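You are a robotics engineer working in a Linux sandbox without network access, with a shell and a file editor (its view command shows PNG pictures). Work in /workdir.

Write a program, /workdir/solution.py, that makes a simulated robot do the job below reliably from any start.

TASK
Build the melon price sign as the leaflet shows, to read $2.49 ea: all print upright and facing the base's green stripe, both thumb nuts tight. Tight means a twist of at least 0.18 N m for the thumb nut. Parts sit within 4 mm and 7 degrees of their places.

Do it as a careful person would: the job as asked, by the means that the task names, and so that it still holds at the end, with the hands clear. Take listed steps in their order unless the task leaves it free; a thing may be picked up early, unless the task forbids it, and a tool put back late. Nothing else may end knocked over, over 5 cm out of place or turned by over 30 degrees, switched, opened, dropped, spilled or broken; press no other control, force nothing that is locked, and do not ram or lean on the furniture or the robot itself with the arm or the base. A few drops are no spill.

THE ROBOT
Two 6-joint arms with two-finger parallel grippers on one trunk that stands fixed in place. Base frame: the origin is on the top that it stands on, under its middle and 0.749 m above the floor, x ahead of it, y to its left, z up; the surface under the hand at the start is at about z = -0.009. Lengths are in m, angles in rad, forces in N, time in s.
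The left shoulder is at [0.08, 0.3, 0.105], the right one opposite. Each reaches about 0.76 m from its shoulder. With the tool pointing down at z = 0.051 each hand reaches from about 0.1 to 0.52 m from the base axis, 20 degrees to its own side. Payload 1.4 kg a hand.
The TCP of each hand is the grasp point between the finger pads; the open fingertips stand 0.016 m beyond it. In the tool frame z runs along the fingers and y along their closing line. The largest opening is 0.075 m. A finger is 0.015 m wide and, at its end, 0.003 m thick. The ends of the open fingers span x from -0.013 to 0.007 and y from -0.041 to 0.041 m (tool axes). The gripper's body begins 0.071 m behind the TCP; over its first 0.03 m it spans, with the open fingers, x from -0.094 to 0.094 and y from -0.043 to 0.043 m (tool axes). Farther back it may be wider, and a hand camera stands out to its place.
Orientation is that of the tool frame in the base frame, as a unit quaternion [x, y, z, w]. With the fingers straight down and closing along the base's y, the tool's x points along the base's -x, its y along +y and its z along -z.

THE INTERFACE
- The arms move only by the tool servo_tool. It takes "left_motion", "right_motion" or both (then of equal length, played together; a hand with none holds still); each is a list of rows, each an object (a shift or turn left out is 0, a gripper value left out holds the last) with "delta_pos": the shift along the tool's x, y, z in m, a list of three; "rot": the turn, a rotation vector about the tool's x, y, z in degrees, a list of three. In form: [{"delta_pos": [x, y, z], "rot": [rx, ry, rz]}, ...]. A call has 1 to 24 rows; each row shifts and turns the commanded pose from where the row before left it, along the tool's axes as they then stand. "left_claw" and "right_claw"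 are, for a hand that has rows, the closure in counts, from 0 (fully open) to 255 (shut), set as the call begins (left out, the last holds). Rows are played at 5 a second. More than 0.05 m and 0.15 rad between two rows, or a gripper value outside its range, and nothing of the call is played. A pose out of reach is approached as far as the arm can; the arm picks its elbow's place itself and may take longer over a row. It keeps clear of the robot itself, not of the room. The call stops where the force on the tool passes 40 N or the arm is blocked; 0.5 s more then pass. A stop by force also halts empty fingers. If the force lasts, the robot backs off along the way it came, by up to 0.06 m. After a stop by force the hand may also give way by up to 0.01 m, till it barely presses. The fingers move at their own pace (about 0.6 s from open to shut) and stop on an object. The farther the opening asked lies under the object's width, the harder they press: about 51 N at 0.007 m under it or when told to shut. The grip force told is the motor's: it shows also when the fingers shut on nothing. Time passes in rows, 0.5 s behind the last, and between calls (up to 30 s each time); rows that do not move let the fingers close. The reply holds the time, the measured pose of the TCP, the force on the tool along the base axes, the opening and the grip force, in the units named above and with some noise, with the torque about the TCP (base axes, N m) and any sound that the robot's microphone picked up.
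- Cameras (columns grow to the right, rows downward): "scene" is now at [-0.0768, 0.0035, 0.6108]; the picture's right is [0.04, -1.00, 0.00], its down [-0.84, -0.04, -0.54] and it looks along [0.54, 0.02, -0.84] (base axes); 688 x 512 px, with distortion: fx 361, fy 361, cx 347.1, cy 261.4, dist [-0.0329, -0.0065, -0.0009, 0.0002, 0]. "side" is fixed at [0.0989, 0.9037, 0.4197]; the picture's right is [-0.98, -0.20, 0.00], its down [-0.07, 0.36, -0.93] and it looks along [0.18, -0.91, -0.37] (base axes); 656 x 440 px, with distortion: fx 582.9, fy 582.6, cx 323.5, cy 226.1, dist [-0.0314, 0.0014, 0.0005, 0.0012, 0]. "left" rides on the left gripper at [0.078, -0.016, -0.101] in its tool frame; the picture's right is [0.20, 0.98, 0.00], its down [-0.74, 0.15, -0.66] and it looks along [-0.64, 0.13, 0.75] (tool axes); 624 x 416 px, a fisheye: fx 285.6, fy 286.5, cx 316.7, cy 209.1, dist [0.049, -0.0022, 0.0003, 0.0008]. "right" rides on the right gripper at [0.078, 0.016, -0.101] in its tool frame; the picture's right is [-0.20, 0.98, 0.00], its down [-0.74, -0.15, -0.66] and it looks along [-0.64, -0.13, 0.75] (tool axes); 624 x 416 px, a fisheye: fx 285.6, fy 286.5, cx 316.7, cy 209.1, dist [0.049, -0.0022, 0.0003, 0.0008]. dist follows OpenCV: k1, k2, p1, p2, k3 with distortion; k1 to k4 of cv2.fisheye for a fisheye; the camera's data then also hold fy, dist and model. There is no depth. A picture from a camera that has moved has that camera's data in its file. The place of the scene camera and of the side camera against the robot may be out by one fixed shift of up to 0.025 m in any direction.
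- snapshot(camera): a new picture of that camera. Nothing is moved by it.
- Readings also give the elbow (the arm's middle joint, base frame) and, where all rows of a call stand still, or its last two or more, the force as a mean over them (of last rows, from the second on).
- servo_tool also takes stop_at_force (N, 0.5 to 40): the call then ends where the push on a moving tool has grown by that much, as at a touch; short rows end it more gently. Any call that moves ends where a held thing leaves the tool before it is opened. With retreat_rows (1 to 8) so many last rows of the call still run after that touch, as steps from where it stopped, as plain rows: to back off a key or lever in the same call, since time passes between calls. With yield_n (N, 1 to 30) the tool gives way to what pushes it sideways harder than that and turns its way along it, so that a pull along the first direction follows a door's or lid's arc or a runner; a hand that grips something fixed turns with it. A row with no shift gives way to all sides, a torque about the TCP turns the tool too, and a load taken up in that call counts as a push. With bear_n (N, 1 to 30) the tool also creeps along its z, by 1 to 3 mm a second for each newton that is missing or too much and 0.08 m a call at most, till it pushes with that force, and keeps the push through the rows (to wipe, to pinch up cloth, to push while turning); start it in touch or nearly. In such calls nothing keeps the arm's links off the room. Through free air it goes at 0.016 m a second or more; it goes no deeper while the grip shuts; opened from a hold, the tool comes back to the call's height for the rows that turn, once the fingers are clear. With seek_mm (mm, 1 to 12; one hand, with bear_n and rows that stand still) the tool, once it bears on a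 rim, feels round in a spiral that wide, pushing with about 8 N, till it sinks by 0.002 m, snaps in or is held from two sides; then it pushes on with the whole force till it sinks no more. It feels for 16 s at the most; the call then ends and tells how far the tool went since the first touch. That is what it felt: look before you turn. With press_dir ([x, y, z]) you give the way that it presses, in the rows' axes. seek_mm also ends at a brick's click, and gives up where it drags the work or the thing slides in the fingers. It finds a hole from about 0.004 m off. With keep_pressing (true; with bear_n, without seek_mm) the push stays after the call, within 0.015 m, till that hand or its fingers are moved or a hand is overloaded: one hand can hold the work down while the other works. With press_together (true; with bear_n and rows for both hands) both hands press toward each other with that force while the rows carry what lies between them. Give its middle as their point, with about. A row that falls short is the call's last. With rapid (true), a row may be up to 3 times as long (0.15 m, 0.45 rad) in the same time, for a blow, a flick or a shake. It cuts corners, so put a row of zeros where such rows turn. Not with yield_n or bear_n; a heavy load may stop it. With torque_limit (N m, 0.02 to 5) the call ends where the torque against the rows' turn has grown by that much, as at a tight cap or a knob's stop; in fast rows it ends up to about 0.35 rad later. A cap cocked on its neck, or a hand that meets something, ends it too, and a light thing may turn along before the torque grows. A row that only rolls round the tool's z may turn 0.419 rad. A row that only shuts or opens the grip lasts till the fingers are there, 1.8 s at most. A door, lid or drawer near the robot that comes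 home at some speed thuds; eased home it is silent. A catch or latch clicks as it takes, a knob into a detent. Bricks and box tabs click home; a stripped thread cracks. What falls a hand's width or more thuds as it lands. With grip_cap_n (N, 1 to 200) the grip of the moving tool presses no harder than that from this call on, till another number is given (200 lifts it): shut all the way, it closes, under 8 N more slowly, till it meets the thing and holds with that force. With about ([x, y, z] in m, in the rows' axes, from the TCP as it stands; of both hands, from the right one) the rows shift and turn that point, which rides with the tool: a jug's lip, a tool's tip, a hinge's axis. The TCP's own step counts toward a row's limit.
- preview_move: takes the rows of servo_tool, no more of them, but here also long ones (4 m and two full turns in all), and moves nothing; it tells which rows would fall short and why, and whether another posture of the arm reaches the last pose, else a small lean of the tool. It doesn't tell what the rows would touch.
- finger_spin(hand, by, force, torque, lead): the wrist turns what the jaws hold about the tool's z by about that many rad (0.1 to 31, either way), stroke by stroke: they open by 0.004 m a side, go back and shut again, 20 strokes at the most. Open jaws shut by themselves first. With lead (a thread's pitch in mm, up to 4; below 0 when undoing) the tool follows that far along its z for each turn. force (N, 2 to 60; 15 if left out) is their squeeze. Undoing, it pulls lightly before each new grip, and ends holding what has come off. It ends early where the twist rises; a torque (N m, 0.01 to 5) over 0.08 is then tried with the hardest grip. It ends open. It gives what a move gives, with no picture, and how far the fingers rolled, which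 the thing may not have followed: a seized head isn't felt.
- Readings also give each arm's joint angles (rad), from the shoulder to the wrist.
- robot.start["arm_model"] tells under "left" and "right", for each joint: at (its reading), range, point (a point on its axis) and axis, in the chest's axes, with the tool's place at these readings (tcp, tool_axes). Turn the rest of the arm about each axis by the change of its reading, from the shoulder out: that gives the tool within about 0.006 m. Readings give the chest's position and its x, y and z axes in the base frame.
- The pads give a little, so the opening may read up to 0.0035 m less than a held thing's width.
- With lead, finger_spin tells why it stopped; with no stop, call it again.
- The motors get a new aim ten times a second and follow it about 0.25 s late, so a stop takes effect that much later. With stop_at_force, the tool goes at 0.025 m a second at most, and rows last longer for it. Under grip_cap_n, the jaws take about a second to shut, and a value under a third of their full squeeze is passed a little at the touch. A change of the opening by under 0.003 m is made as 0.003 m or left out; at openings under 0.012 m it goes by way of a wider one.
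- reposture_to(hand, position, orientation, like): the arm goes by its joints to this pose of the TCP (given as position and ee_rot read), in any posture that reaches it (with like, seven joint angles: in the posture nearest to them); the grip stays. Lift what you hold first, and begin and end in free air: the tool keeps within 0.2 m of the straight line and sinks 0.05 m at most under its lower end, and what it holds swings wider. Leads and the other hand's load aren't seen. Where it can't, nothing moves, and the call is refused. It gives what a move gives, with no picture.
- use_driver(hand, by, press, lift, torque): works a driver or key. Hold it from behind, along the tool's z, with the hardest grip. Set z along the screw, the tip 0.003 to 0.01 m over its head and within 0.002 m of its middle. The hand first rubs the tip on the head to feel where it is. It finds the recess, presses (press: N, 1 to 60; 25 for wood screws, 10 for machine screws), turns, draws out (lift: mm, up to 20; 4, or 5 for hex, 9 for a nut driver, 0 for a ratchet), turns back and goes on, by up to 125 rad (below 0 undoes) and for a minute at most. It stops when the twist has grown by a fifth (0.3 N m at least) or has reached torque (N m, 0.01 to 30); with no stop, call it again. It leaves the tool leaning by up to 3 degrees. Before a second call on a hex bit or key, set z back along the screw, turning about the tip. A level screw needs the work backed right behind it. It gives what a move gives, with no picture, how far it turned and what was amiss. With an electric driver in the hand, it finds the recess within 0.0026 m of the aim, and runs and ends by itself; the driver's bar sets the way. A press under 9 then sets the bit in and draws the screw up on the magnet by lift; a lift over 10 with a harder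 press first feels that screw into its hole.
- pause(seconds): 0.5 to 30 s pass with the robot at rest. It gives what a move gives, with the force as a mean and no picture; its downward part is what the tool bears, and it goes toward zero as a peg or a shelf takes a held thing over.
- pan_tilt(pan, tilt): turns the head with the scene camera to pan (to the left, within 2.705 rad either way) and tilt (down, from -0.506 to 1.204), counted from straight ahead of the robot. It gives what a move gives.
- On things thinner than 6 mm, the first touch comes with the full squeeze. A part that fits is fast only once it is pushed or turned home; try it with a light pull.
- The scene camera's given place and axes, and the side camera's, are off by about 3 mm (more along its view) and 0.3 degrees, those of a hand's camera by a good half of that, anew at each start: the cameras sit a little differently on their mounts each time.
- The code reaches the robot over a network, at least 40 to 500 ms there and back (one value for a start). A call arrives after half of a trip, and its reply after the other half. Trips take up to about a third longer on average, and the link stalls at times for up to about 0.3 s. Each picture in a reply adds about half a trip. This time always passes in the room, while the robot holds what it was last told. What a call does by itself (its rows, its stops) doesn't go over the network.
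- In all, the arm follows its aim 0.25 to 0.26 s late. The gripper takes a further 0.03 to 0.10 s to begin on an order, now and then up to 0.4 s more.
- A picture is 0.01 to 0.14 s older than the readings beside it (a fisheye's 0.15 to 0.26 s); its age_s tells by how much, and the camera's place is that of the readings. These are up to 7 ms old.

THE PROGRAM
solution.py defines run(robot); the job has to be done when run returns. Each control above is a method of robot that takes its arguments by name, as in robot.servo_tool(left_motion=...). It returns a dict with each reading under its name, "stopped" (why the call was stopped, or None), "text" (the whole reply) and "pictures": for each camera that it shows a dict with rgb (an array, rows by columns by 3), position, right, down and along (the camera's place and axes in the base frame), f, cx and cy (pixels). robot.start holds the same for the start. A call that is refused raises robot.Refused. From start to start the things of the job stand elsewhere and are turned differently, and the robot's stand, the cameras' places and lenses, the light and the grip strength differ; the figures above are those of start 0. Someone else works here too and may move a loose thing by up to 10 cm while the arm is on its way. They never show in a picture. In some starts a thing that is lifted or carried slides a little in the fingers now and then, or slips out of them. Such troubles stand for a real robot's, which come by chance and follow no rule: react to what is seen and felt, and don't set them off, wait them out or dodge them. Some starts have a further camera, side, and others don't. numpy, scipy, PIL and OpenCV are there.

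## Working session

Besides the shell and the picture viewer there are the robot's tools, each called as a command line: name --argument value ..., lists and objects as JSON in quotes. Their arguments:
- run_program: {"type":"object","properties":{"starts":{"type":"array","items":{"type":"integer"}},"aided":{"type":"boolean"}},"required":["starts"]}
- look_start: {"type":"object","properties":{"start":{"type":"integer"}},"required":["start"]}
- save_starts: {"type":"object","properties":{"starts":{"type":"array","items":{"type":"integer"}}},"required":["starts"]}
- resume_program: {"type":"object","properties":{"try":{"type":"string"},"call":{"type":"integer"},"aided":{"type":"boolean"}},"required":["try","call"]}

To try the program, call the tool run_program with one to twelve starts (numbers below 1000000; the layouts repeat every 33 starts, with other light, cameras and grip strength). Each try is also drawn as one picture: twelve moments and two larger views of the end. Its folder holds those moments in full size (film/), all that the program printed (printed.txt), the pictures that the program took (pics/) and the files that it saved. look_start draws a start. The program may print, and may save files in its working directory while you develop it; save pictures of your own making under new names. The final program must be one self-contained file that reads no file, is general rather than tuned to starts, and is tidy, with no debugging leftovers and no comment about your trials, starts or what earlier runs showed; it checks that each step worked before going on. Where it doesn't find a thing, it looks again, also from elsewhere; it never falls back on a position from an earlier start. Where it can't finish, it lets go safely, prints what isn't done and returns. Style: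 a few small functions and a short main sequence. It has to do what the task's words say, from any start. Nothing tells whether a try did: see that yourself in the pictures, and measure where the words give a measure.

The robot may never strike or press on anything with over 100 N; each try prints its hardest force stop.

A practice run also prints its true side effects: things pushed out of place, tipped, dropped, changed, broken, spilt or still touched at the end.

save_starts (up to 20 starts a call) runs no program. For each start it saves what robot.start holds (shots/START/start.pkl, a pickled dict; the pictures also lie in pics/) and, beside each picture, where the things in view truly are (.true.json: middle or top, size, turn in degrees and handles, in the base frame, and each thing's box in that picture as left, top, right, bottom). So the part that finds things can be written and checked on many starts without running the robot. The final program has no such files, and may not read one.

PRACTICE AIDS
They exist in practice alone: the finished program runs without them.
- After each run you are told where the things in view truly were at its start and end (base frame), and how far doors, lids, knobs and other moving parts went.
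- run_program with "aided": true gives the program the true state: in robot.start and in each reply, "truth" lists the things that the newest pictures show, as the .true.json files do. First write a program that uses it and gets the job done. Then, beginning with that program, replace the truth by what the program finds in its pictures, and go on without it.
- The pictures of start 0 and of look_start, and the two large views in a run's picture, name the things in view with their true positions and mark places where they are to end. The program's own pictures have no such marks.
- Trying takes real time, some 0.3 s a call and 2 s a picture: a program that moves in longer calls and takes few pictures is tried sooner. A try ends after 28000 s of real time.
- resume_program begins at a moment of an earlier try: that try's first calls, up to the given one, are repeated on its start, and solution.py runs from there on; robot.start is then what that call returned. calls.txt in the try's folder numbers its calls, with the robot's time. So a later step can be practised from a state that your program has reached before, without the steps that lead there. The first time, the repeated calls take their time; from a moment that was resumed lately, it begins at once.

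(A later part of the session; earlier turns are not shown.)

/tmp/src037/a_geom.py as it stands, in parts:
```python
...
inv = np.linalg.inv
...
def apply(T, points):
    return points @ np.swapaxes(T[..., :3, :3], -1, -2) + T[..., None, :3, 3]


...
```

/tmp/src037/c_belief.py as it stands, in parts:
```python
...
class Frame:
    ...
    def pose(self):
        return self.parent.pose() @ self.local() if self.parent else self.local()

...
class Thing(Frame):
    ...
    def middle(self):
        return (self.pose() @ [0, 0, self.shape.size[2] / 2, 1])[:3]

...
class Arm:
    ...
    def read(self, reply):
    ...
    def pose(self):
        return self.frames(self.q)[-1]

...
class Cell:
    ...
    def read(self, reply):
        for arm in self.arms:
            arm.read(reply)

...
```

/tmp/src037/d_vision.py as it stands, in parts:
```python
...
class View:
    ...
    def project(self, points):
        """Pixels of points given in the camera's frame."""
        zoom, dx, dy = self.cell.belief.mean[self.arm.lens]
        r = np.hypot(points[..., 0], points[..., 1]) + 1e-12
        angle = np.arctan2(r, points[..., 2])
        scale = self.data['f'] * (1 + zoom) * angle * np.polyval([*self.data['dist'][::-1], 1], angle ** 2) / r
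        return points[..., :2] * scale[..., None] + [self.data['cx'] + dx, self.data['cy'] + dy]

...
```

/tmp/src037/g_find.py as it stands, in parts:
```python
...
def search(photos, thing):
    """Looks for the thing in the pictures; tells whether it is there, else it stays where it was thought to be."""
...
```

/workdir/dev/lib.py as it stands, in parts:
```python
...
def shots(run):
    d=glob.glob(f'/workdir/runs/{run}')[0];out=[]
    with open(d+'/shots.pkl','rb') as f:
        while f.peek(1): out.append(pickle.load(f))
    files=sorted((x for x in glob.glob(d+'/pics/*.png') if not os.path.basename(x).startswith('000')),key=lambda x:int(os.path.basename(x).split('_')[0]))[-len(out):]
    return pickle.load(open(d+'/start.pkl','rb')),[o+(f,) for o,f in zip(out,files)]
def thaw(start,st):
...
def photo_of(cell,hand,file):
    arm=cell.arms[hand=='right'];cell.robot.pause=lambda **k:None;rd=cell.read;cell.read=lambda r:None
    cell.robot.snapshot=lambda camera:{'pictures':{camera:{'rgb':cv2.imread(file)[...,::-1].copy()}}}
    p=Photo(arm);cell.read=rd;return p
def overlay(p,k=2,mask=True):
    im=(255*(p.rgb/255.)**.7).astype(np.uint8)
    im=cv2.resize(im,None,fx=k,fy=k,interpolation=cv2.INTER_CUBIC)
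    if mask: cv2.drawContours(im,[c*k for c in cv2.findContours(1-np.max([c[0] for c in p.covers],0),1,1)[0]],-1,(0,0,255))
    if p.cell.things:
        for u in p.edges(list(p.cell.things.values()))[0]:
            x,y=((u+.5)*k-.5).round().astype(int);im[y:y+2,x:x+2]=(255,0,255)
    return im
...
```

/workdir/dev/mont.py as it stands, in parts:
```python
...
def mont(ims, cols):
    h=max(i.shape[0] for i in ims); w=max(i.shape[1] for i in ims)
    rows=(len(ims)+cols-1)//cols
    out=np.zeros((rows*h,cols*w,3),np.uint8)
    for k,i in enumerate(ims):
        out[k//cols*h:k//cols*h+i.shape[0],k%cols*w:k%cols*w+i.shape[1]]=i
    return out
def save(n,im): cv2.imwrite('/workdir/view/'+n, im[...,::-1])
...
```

View /workdir/view/a.png

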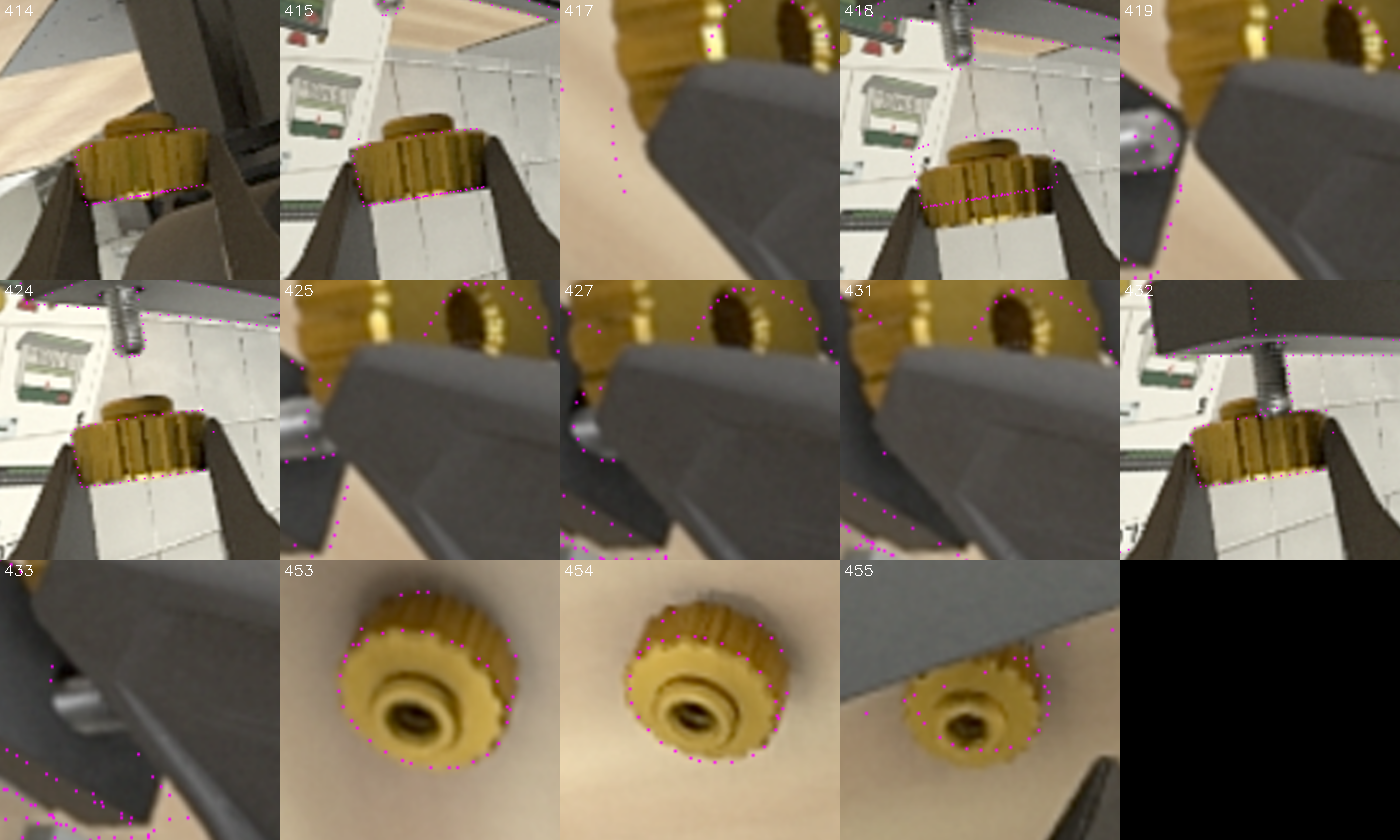

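```bash
cd /workdir; grep -n "PLAN nut\|RAISE\|STROKES\|heard" runs/037_start193/log.txt | cut -c1-150 | head -50; awk '/PLAN nut 2/{f=1} f' runs/037_start193/log.txt | cut -c1-130 | head -75
```

```text
50: 191 RAISE the tile $ drags on its seat persist/fit/seat/put_in/<genexpr>/enter/check
773:1831 RAISE the name panel does not go in run/run/build/persist/fit/seat/put_in
932:2067 RAISE the name panel does not go in run/run/build/persist/fit/seat/put_in
976:2149 RAISE the name panel drags on its seat persist/fit/seat/put_in/<genexpr>/enter/check
1242:2739 PLAN nut 1 call 2140 [('left', [0.0, 0.013], -20)] 4.65
1243:2739 PLAN nut 1 call 2140 [('left', [0.0, 0.013], -20)] 4.65
1244:2739 PLAN nut 1 call 2140 [('left', [0.0, 0.013], -20)] 4.38
1251:2784 PLAN nut 1 call 2164 [('left', [0.0, 0.009], -19)] 3.17
1289:2852 STROKES left 123.76 15.00
1374:3161 PLAN nut 2 call 2385 [('left', [0.0, 0.013], -40)] 2.81
1382:3187 PLAN nut 2 call 2406 [('left', [0.002, 0.009], -41)] 2.21
1579:3451 RAISE the nut 2 does not go in run/run/build/persist/fit/seat/put_in
1582:3464 PLAN nut 2 call 2695 [('left', [0.004, 0.009], -42)] 2.08
1781:3736 RAISE the nut 2 does not go in run/run/build/persist/fit/seat/put_in
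1784:3749 PLAN nut 2 call 2992 [('left', [0.003, 0.011], -43)] 2.60
1915:3921 RAISE the nut 2 sticks run/run/build/persist/fit/seat/push_home
1927:4046 PLAN nut 2 call 3234 [('left', [-0.0, 0.014], -51)] 2.66
1973:4125 RAISE the nut 2 drags on its seat persist/fit/seat/put_in/<genexpr>/enter/check
1984:4258 PLAN nut 2 call 3362 [('left', [0.002, 0.011], -44)] 2.42
2091:4422 RAISE the nut 2 drags on its seat persist/fit/seat/put_in/<genexpr>/enter/check
2102:4548 PLAN nut 2 call 3581 [('left', [0.002, 0.011], -44)] 2.53
2246:4742 RAISE the nut 2 does not go in run/run/build/persist/fit/seat/put_in
2257:4856 PLAN nut 2 call 3839 [('left', [0.001, 0.013], -54), ('T', 0, '')] 2.54
2258:4856 RAISE no room to put down the nut 2 run/run/build/persist/fit/fetch/put_down
2261:4871 PLAN nut 2 call 3843 [('left', [0.001, 0.012], -44)] 2.35
2301:4934 heard: thud
2305:4940 RAISE the nut 2 did not stay in its place run/run/build/persist/fit/seat/release
2322:5078 RAISE no grasp for the nut 2 run/build/persist/fit/fetch/plan/plan
2338:5220 PLAN nut 2 call 4030 [('right', [0.0, 0.013], -45)] 2.11
2348:5259 PLAN nut 2 call 4056 [('right', [-0.002, 0.017], -37), ('T', 0, '')] 1.58
2350:5273 PLAN nut 2 call 4063 [('right', [0.0, 0.013], -45)] 2.21
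2359:5301 PLAN nut 2 call 4087 [('right', [-0.003, 0.004], -51)] 1.58
2394:5359 STROKES left 96.26 40.00
2399:5379 RAISE the nut 2 is not where it was run/run/build/persist/fit/tighten/approach
3161 PLAN nut 2 call 2385 [('left', [0.0, 0.013], -40)] 2.81
3168   pic 733 l [0.2 0.6 0.6] base:15/15
3170   pic 734 l [-0.  -0.   0.1] base:15/15
3174   pic 735 l [ 0.4 -0.4  0. ] base:15/17
3176   pic 736 l [0.4 0.2 0.2] base:16/17
3182 GRIP 24.40
3187    moved base [2.8 9.6 2.5 9.5] [ 1.   0.4  0.   0.   0.  -0.5]
3187   pic 737 l [0.3 0.1 0.2] nut2:25/29 base:9/9
3187 PLAN nut 2 call 2406 [('left', [0.002, 0.009], -41)] 2.21
3195    moved leaflet [ 7.8 16.9  6.3 16.9] [  2.4   4.4  -0.    0.   -0.  -24.8]
3195   pic 738 l [-0.8 -0.3 -0.5] nut2:25/28
3195    .. [-1.1 -2.7 15.1] [-1.1 -2.7 15.1] [-4.4, 2.6, -2.8]
3203   pic 739 l [ 0.  -0.1 -0.1] nut2:25/28
3205    moved leaflet [14.4 27.5 12.5 27.4] [-1.  -6.3  0.  -0.   0.  32.8]
3205   pic 740 r [0.3 0.5 0.1] base:21/30
3205    .. [ 0.1 -2.6 15.5] [ 0.1 -2.6 15.6] [-3.0, 3.4, -2.5]
3211    moved leaflet [ 7.4 16.2  6.7 16.4] [  1.2   5.9  -0.    0.   -0.  -37.5]
3211   pic 741 l [ 1.2 -0.2  1.1] nut2:25/28
3213   pic 742 r [-0.   0.1 -0. ] base:22/30 instrip:2/6
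3213    .. [2.4 0.9 6.9] [2.4 0.9 6.9] [3.9, -2.8, 1.6]
3213 STEP 0
3217   pic 743 l [-0.1 -0.3 -0.4] nut2:26/28
3219   pic 744 r [-0.   0.1  0.1] base:23/30 instrip:2/6
3219    .. [0.8 1.3 4.3] [0.8 1.3 4.3] [-2.9, 1.8, -2.3]
3222   pic 745 l [ 0.3  0.3 -0.1] nut2:24/28
3224   pic 746 r [-0.1  0.1  0.1] base:24/30 instrip:2/6
3224    .. [-0.4 -0.2  4.6] [-0.4 -0.2  4.6] [-2.6, 1.2, -2.4]
3224 down 1.00
3227   pic 747 l [ 0.2  0.1 -0. ] nut2:25/28
3229   pic 748 r [-0.   0.1  0.2] base:21/30 instrip:2/6
3229    .. [-0.4  0.1  1.8] [-0.4  0.1  1.8] [0.3, -0.1, 1.0]
3229 down -1.00
3231   pic 749 l [0.6 0.2 0.3] nut2:25/28
3233   pic 750 r [-0.1  0.1  0.1] base:24/30
3233    .. [-0.8 -0.1  1.2] [-0.8 -0.1  1.2] [2.3, -1.7, 0.9]
3233 down -3.00
3236   pic 751 l [ 0.5  0.3 -0. ] nut2:26/28
3238   pic 752 r [-0.   0.1  0.1] base:25/30
3238    .. [-0.8 -0.1  1.2] [-0.8 -0.1  1.2] [3.0, -2.8, 2.4]
3238 down -5.00
3240   pic 753 l [0.1 0.1 0.1] nut2:25/28
3242   pic 754 r [-0.   0.1  0. ] base:19/30 instrip:2/6
3242    .. [-0.7 -0.1  1.6] [-0.7 -0.1  1.5] [3.4, -2.0, 3.4]
3242 down -7.00
3245   pic 755 l [-0.4  0.2 -0.4] nut2:25/28
3247   pic 756 r [-0.   0.   0.1] base:23/30 instrip:2/6
3247    .. [-0.8 -0.   1.3] [-0.8 -0.   1.2] [-2.8, 1.4, 0.7]
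3247 down -9.00
3249   pic 757 l [-0.1  0.1 -0.1] nut2:25/28
3251   pic 758 r [-0.  0.  0.] base:21/30 instrip:4/8
3251    .. [-1.  -0.1  1.3] [-1.  -0.1  1.3] [-3.4, 1.6, 1.2]
3251 down -11.00
3254   pic 759 l [0.3 0.2 0.1] nut2:25/28
3256   pic 760 r [-0.  0. -0.] base:25/30
3256    .. [-0.9 -0.1  1.7] [-0.9 -0.1  1.7] [-1.3, 0.1, -0.2]
3256 down -13.00
3258   pic 761 l [0.5 0.2 0.4] nut2:25/28
3260   pic 762 r [-0.  0.  0.] base:22/30 instrip:2/6
3260    .. [-2.8 -0.8 -2. ] [-2.8 -0.8 -2. ] [3.6, -1.9, 4.2]
3265   pic 763 l [ 0.8 -0.2  0.2] nut2:24/28
3267   pic 764 r [-0.  0.  0.] base:24/30 instrip:2/6
3267    .. [2.6 0.5 2.2] [2.6 0.5 2.2] [2.6, -0.9, 1.5]
3269   pic 765 l [ 0.1  0.1 -0.1] nut2:25/28
3271   pic 766 r [-0.  0. -0.] base:25/30 instrip:2/6
3271    .. [0.  0.3 1.9] [0.  0.3 1.9] [1.5, -0.7, 1.6]
3271 down -0.09
3274   pic 767 l [0.4 0.  0.1] nut2:25/28
3276   pic 768 r [-0.  0.  0.] base:22/30
3276    .. [-2.2  0.3 -1.5] [-2.2  0.3 -1.4] [2.4, -2.5, 1.1]
3276 down -2.09
3278   pic 769 l [-0.   0.2  0.2] nut2:24/28
3280   pic 770 r [-0.  0. -0.] base:23/30 instrip:3/6
3280    .. [-2.5  0.  -2.2] [-2.5  0.1 -2.2] [4.0, -3.0, 2.2]
3280 down -4.09
3283   pic 771 l [0.2 0.2 0.1] nut2:24/28
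```

```bash
cd /workdir/dev; cat > n193.py <<'E'
from lib import *
start,S=shots('037_start193')
ims=[]
for k in (750,751):
    cell=thaw(start,S[k+1][1]);[a.__dict__.update(d) for a,d in zip(cell.arms,S[k][1]['arms'])];ph=photo_of(cell,S[k][0],S[k][3]);h=cell.things['nut 2']
    u=ph.project(apply(inv(ph.arm.camera.pose()),h.middle()[None]))[0];w=110 if S[k][0]=='left' else 60
    im=overlay(ph,4,False);ims.append(np.hstack([cv2.resize(overlay(ph,2,False),(780,520),interpolation=cv2.INTER_AREA),cv2.resize(cv2.getRectSubPix(im,(4*w,4*w),tuple(map(float,4*u))),(520,520))]));print(ph.eye,h.middle())
save('a.png',mont(ims,1))
E
python n193.py; cd ..; awk '$1>=5059' runs/037_start193/log.txt | grep -v "choose [btplc]" | cut -c1-130 | awk 'NR<8 || NR>18' | head -70
```

```text
[0.37 0.07 0.21] [0.49 0.03 0.18]
[ 0.41 -0.2   0.25] [0.49 0.03 0.18]
5066    moved nut 2 [10.4 18.1  6.  17.7] [ -3.2  -3.4   0.5 -93.1 -10.4   9.8]
5066   pic 1273 r [ 1.3 -0.  -1. ] base:15/18
5074    moved leaflet [15.  27.5  9.4 27.4] [ 3.4 -3.2 -0.   0.  -0.  18.7]
5074   pic 1274 r [0.7 0.4 0.3] base:16/23
5078 choose nut 2 19 [189.6 189.5 189.2 188.4 186.1 186.1]
5078 RAISE no grasp for the nut 2 run/build/persist/fit/fetch/plan/plan
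5078 SETBACK no grasp for the nut 2
5236   pic 1294 r [0.1 0.2 0.2] base:20/21 mepanel:5/17
5240   pic 1295 r [ 0.5  0.1 -0.1] base:19/21 mepanel:5/17 rossbar:5/11 ntopper:1/4
5245    moved nut 2 [11.5 20.5 10.1 19.5] [ -2.3  -0.1   4.4  -1.9 211.9   3.1]
5245   pic 1296 r [-0.5  0.4 -0.3] base:20/21 mepanel:5/17 rossbar:4/10
5250   pic 1297 r [0.1 1.2 0.3] base:21/22 mepanel:4/14 nut2:9/21
5253 GRIP 24.40
5259    moved nut 2 [14.  28.1 10.8 28.9] [   4.8    1.8   -4.8   33.7 -139.5    0.9]
5259   pic 1298 r [0.6 0.5 1. ] base:18/20 mepanel:5/15 instrip:5/11 nut2:24/28
5259 PLAN nut 2 call 4056 [('right', [-0.002, 0.017], -37), ('T', 0, '')] 1.58
5273   pic 1299 r [-0.4  0.3  0.3] base:10/17 mepanel:2/6
5273 PLAN nut 2 call 4063 [('right', [0.0, 0.013], -45)] 2.21
5280    moved nut 2 [10.1 19.6  5.7 19.6] [  3.5   2.5  -2.9   3.  -24.1  26.6]
5280   pic 1300 r [1.4 1.2 0. ] base:19/21 rossbar:6/12
5284   pic 1301 r [0.1 0.3 0.3] base:18/21 mepanel:8/18 rossbar:6/12
5288   pic 1302 r [ 0.2  0.1 -0.2] base:18/21 mepanel:6/15 rossbar:4/9
5290   pic 1303 r [-0.1  0.4  0.1] base:19/20 mepanel:4/13 rossbar:4/8
5296 GRIP 24.20
5301    moved nut 2 [ 9.3 29.6 12.1 29.9  7.7 27.2] [ 4.8 -3.6  8.6 41.1 45.7  1. ]
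5301   pic 1304 r [ 0.  -1.  -0.3] base:19/20 mepanel:6/15 nut2:24/27
5301 PLAN nut 2 call 4087 [('right', [-0.003, 0.004], -51)] 1.58
5308   pic 1305 r [ 0.2 -1.8 -0.7] nut2:24/27
5308    .. [ 1.9 -1.3 12. ] [ 1.9 -1.3 12. ] [-5.3, -2.6, -3.0]
5315    moved tile holder [2.3 8.5 2.3 8. ] [  4.7   0.5  -0.   -0.    0.  -40.6]
5315   pic 1306 r [-0.  0. -0.] nut2:24/27
5317   pic 1307 l [ 0.7 -0.4 -0.4] base:10/10 nut2:6/26
5317    .. [ 2.  -2.  11.8] [ 2.  -2.  11.8] [-5.3, -2.7, -3.0]
5323   pic 1308 r [0.1 1.7 1.3] mepanel:7/15 nut2:15/27
5325    moved nut 2 [17.3 24.3 12.7 22.7] [ -0.9   0.8  -6.4 -17.9 -15.8  -1.2]
5325   pic 1309 l [ 0. -0.  0.] base:10/10 nut2:14/22
5325    .. [2.8 0.3 1.2] [2.8 0.3 1.2] [5.8, 2.8, 2.6]
5325 STEP 0
5329    moved nut 2 [14.5 26.7 11.6 28.6] [ -0.3  -0.   -1.4 -84.9 -99.7  -4. ]
5329   pic 1310 r [-0.6 -0.4 -0.4] nut2:21/28
5331   pic 1311 l [-0. -0. -0.] base:10/10 nut2:14/21
5331    .. [-0.3  1.4  1. ] [-0.3  1.4  1.1] [-4.6, -1.7, -2.3]
5334   pic 1312 r [ 0.2 -0.4  0. ] base:5/5 nut2:21/28
5336   pic 1313 l [ 0. -0.  0.] base:10/10 nut2:10/17
5336    .. [-0.9  0.2 -2. ] [-0.9  0.2 -2. ] [2.4, 0.7, 0.0]
5341   pic 1314 r [-0.7 -0.  -0.5] base:5/5 nut2:19/28
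5342   pic 1315 l [-0. -0.  0.] base:10/10 nut2:10/17
5342    .. [-0.2 -0.4 -0.3] [-0.2 -0.4 -0.3] [-5.3, -2.3, -3.7]
5342 down -2.29
5345   pic 1316 r [-0.   0.   0.4] base:5/5 nut2:20/27
5347   pic 1317 l [-0. -0.  0.] base:10/10 nut2:11/18
5347    .. [ 1.  -0.8 -5.4] [ 1.  -0.8 -5.4] [1.6, 1.6, 0.8]
5348 push -9.38 [ 1.8 -0.2 -9.4]
5349 push -13.38 [  1.8   0.5 -10. ]
5351   pic 1318 r [ 0.5 -0.3  0.3] base:7/7 nut2:22/27
5353   pic 1319 l [0. 0. 0.] base:10/10 nut2:11/17
5353    .. [ 0.6  0.4 -9.9] [ 0.6  0.5 -9.9] [4.9, 2.7, 2.3]
5358   pic 1320 r [-0.9 -0.1 -0.6] base:4/4 nut2:8/18
5359   pic 1321 l [0.  0.  0.1] base:10/10 nut2:10/21
5359    .. [-0.3  0.  -7.6] [-0.3 -0.  -7.6] [-1.3, 0.0, -2.1]
5359 SITS [-0.3  0.  -7.6] [-0.3 -0.  -7.6]
5359 STROKES left 96.26 40.00
5371   pic 1322 l [-0.  -0.5  0.3] 
5372   pic 1323 l [0.  0.  0.1] 
5376   pic 1324 l [0.3 0.2 0.3] 
5379   pic 1325 l [ 0.3 -0.1  0.2] nut2:7/21
5379 RAISE the nut 2 is not where it was run/run/build/persist/fit/tighten/approach
5379 SETBACK the nut 2 is not where it was
```

View /workdir/view/a.png

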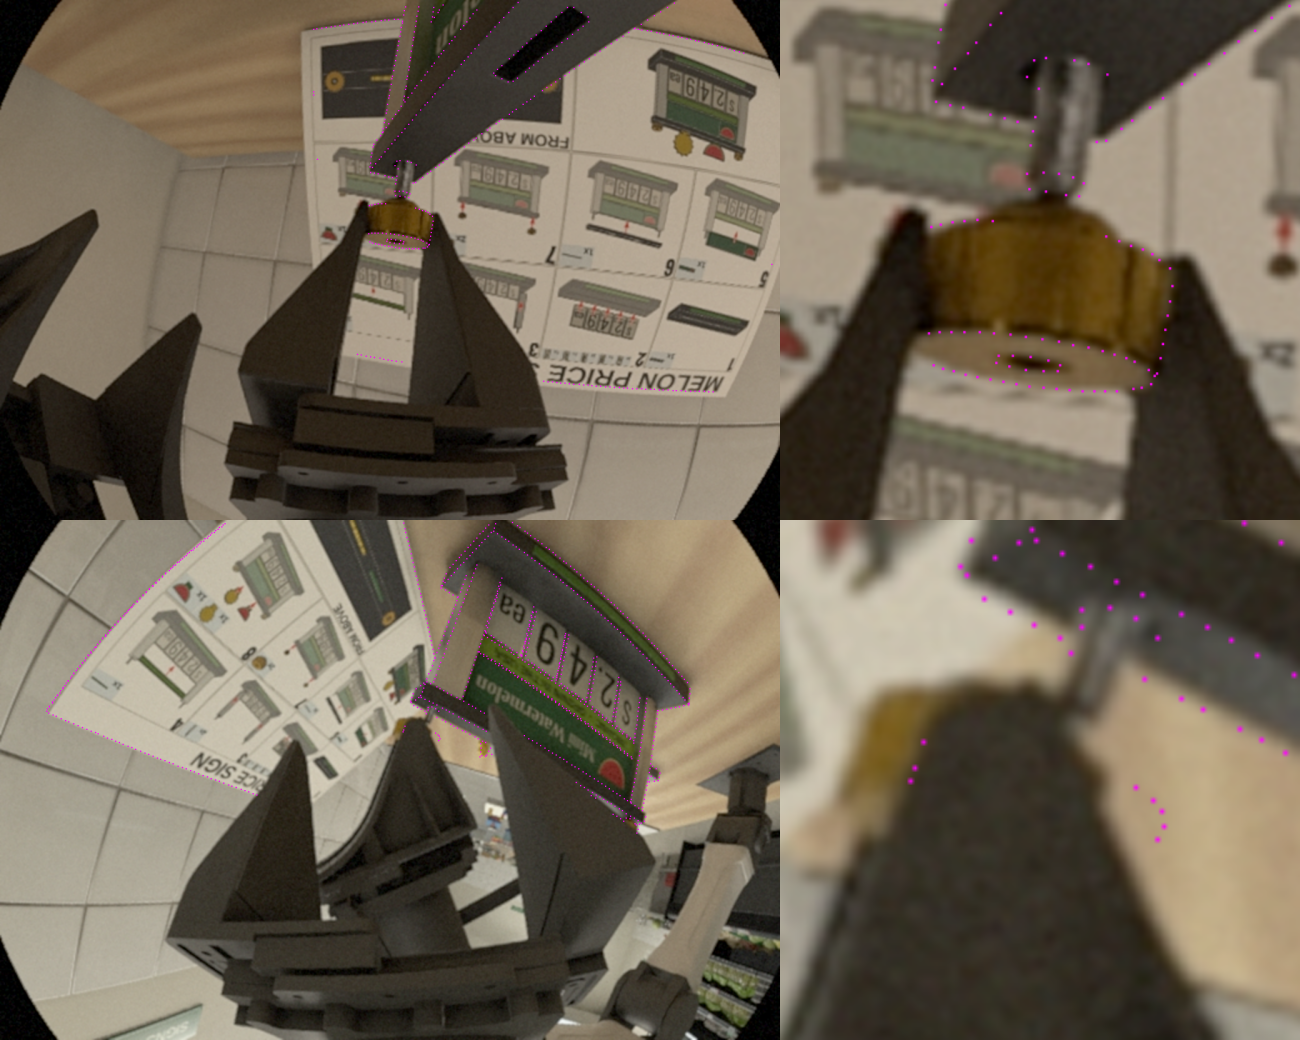

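```bash
cd /workdir/dev; cat > nstat.py <<'E'
import glob,re,numpy as np
rows=[]
for f in sorted(glob.glob('/workdir/runs/0[23][05-9]_start*/log.txt')):
    if int(f.split('/')[3][:3])<26: continue
    L=open(f).read().split('\n');cur=None
    for i,l in enumerate(L):
        if 'PLAN' in l: cur='nut' in l;tilt=re.findall(r'\], (-?\d+)\)',l);downs=0
        if cur and ' down ' in l: downs+=1
        if cur and ' push ' in l and ' push ' not in L[i+1]:
            num=lambda s:[float(x) for x in re.search(r'\[([^\]]*)\]',s)[1].split()]
            j=next((j for j in range(i,i+12) if ' .. ' in L[j]),None)
            if not j: continue
            out=next(x for x in L[j:] if re.search('RAISE|SITS| push ',x))
            nxt=next((x for x in L[j:] if re.search('RAISE|STROKE ',x)),'')
            rows.append((num(L[j])[2],np.hypot(*num(L[j])[:2]),num(l)[2],tilt[0],downs,f.split('/')[3],out[5:12],'' if 'STROKE' in nxt else nxt[5:45]))
rows.sort();print(len(rows))
z=np.array([r[0] for r in rows if not r[-1]]);print(np.percentile(z,[0,5,25,50,75,95,100]));print(np.percentile([r[1] for r in rows if not r[-1]],[50,90,99,100]))
for r in rows:
    if r[-1] or r[0]>-6.3 or r[4]>7: print('%.1f %.1f %.1f'%r[:3],*r[3:])
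import collections;print(sorted(collections.Counter(5*round(int(r[3])/5) for r in rows if not r[-1]).items()))
E
python nstat.py; cd ..; awk '$1>=3300 && $1<=4940' runs/037_start193/log.txt | grep -B3 "RAISE\|thud" | grep " \.\. \|RAISE\|push" | cut -c1-70
```

```text
140
[-9.9 -6.8 -6.4 -6.1 -5.9 -5.5 -4.7]
[0.59154759 1.13225131 2.83202807 4.03112887]
-12.7 5.2 -12.7 -44 3 037_start193 RAISE t RAISE the nut 2 did not stay in its plac
-9.9 0.7 -10.0 -51 1 037_start193 SITS [- RAISE the nut 2 is not where it was run/
-6.2 0.1 -7.0 -20 2 030_start162 SITS [- 
-6.2 0.1 -6.9 -20 4 037_start183 SITS [  
-6.2 0.2 -6.6 -21 3 026_start130 SITS [  
-6.2 0.3 -6.3 -24 4 028_start133 SITS [- 
-6.2 0.4 -6.7 -27 3 028_start142 SITS [  
-6.2 0.4 -6.4 -21 3 030_start164 SITS [  
-6.2 0.4 -7.7 -21 4 037_start189 SITS [  
-6.2 0.5 -6.7 -20 3 030_start191 SITS [  
-6.2 0.6 -6.2 -25 3 029_start152 SITS [  
-6.2 0.6 -6.7 -21 3 026_start127 SITS [  
-6.2 0.6 -6.4 -25 4 028_start140 SITS [- 
-6.2 0.7 -7.1 -21 3 035_start185 SITS [- 
-6.2 1.0 -6.7 -31 3 029_start146 SITS [  
-6.2 1.6 -5.9 -31 4 029_start145 SITS [- 
-6.1 0.1 -7.2 -21 4 035_start186 SITS [- 
-6.1 0.1 -7.0 -22 3 029_start158 SITS [  
-6.1 0.1 -6.7 -20 3 037_start199 SITS [- 
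-6.1 0.2 -6.8 -21 3 028_start141 SITS [  
-6.1 0.2 -6.6 -21 4 035_start183 SITS [  
-6.1 0.2 -6.4 -20 4 035_start177 SITS [- 
-6.1 0.3 -6.3 -26 4 028_start135 SITS [  
-6.1 0.3 -6.4 -24 4 037_start184 SITS [- 
-6.1 0.3 -6.5 -26 3 029_start154 SITS [- 
-6.1 0.4 -6.9 -19 2 028_start139 SITS [- 
-6.1 0.5 -6.6 -20 4 028_start144 SITS [- 
-6.1 0.5 -6.6 -26 4 037_start197 SITS [- 
-6.1 0.5 -6.4 -10 4 037_start185 SITS [- 
-6.1 0.5 -6.4 -25 4 037_start196 SITS [- 
-6.1 0.6 -6.6 -20 3 035_start187 SITS [  
-6.1 0.6 -6.2 -26 5 026_start155 SITS [- 
-6.1 0.6 -6.1 -25 3 030_start168 SITS [  
-6.1 0.7 -7.2 -20 3 030_start167 SITS [  
-6.1 0.9 -6.8 -25 4 030_start162 SITS [  
-6.1 1.0 -6.6 -20 3 029_start159 SITS [  
-6.1 1.7 -7.1 -30 3 029_start159 SITS [- 
-6.1 2.5 -6.9 -36 7 026_start127 SITS [- 
-6.1 3.0 -6.8 -30 3 030_start179 SITS [  
-6.0 0.1 -7.0 -19 3 028_start134 SITS [- 
-6.0 0.1 -6.6 -21 4 026_start130 SITS [- 
-6.0 0.2 -7.0 -21 4 028_start144 SITS [- 
-6.0 0.4 -6.1 -21 3 030_start165 SITS [- 
-6.0 0.5 -6.5 -20 3 035_start174 SITS [- 
-6.0 0.7 -7.9 -30 3 026_start126 SITS [- 
-6.0 0.7 -6.3 -27 3 037_start198 SITS [  
-5.9 0.2 -5.6 -24 2 028_start135 SITS [- 
-5.9 0.3 -6.3 -21 3 026_start131 SITS [- 
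-5.9 0.3 -6.3 -20 4 035_start189 SITS [- 
-5.9 0.3 -6.3 -21 4 028_start143 SITS [- 
-5.9 0.3 -6.2 -19 4 028_start140 SITS [  
-5.9 0.3 -5.9 -21 3 028_start138 SITS [- 
-5.9 0.4 -6.4 -21 3 037_start194 SITS [- 
-5.9 0.5 -6.4 -21 4 029_start148 SITS [- 
-5.9 0.6 -6.3 -21 4 026_start151 SITS [  
-5.9 0.8 -6.1 -26 4 026_start151 SITS [- 
-5.9 0.9 -5.8 -25 4 035_start184 SITS [- 
-5.9 0.9 -6.8 -21 4 037_start192 SITS [  
-5.9 1.8 -5.8 -24 2 030_start168 SITS [- 
-5.8 0.0 -6.1 -20 3 037_start198 SITS [- 
-5.8 0.2 -6.4 -21 3 035_start183 SITS [- 
-5.8 0.5 -6.4 -20 4 030_start164 SITS [- 
-5.8 0.7 -6.5 -21 3 026_start131 SITS [  
-5.8 0.7 -5.9 -26 3 026_start132 SITS [- 
-5.8 0.7 -6.8 -46 3 035_start213 SITS [- 
-5.8 1.6 -6.2 -23 4 029_start154 SITS [- 
-5.7 0.2 -7.4 -31 4 035_start174 SITS [  
-5.7 1.0 -6.2 -37 2 028_start139 SITS [- 
-5.7 1.1 -6.0 -26 4 035_start181 SITS [- 
-5.7 1.1 -6.7 -32 4 028_start143 SITS [  
-5.6 0.4 -5.9 -21 3 030_start163 SITS [- 
-5.6 0.4 -6.4 -22 4 029_start150 SITS [- 
-5.6 0.6 -6.7 -20 2 030_start167 SITS [- 
-5.6 0.6 -5.1 -25 3 030_start165 SITS [- 
-5.6 0.8 -5.8 -21 4 035_start189 SITS [- 
-5.6 1.1 -5.6 -21 8 030_start179 SITS [- 
-5.6 1.1 -6.1 -21 4 037_start183 SITS [- 
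-5.5 0.5 -5.9 -21 3 026_start128 SITS [  
-5.5 1.1 -7.1 -30 2 028_start141 SITS [- 
-5.4 0.8 -6.9 -31 19 028_start136 SITS [- 
-5.3 0.5 -5.6 -20 2 037_start189 SITS [- 
-5.1 1.9 -5.5 -31 3 028_start137 SITS [- 
-5.0 1.7 -5.6 -30 12 026_start155 SITS [- 
-4.8 1.0 -4.6 -31 5 029_start149 SITS [- 
-4.7 2.3 -5.7 -45 3 029_start145 SITS [- 
-4.6 9.5 -4.3 -54 3 037_start196 RAISE t RAISE the nut 2 did not stay in its plac
-2.5 2.9 -3.2 -43 17 037_start193 push -6 RAISE the nut 2 sticks run/run/build/per
-2.4 2.8 -3.6 -43 17 037_start193 push -6 RAISE the nut 2 sticks run/run/build/per
-2.4 3.0 -3.0 -43 17 037_start193 push -6 RAISE the nut 2 sticks run/run/build/per
-1.7 3.2 -2.7 -43 17 037_start193 push -5 RAISE the nut 2 sticks run/run/build/per
0.1 7.5 1.9 -43 17 037_start193 RAISE t RAISE the nut 2 sticks run/run/build/per
1.0 6.2 -0.0 -43 17 037_start193 push -3 RAISE the nut 2 sticks run/run/build/per
1.5 1.7 -0.2 -43 17 037_start193 push -2 RAISE the nut 2 sticks run/run/build/per
[(-45, 3), (-40, 1), (-35, 5), (-30, 15), (-25, 33), (-20, 71), (-15, 1), (-10, 1)]
3451    .. [-2.  -0.6 -2.3] [-2.  -0.6 -2.3] [-3.6, 2.4, 1.1]
3451 RAISE the nut 2 does not go in run/run/build/persist/fit/seat/put
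3736    .. [-2.  -1.  -1.8] [-2.  -1.  -1.8] [1.7, -2.6, 4.5]
3736 RAISE the nut 2 does not go in run/run/build/persist/fit/seat/put
3921    .. [ 7.5 -0.2  0.1] [ 7.5 -0.2  0.2] [-1.4, 1.3, -3.0]
3921 RAISE the nut 2 sticks run/run/build/persist/fit/seat/push_home
4125    .. [-5.4  1.   1.7] [-5.4  1.   1.6] [1.7, -0.2, 2.3]
4125 RAISE the nut 2 drags on its seat persist/fit/seat/put_in/<genexp
4422    .. [ 5.  -0.6  2.3] [ 5.  -0.6  2.3] [1.8, -1.2, 1.2]
4422 RAISE the nut 2 drags on its seat persist/fit/seat/put_in/<genexp
4742    .. [-0.5 -0.9  1.4] [-0.5 -0.9  1.3] [4.0, -0.6, 3.6]
4742 RAISE the nut 2 does not go in run/run/build/persist/fit/seat/put
4856 RAISE no room to put down the nut 2 run/run/build/persist/fit/fet
4934    .. [ -5.2   0.1 -12.7] [ -5.2   0.1 -12.7] [2.3, -1.1, 0.4]
4940    .. [-0.3 -0.1 -7.5] [-0.3 -0.1 -7.6] [-0.5, 0.4, -2.6]
4940 RAISE the nut 2 did not stay in its place run/run/build/persist/f
```

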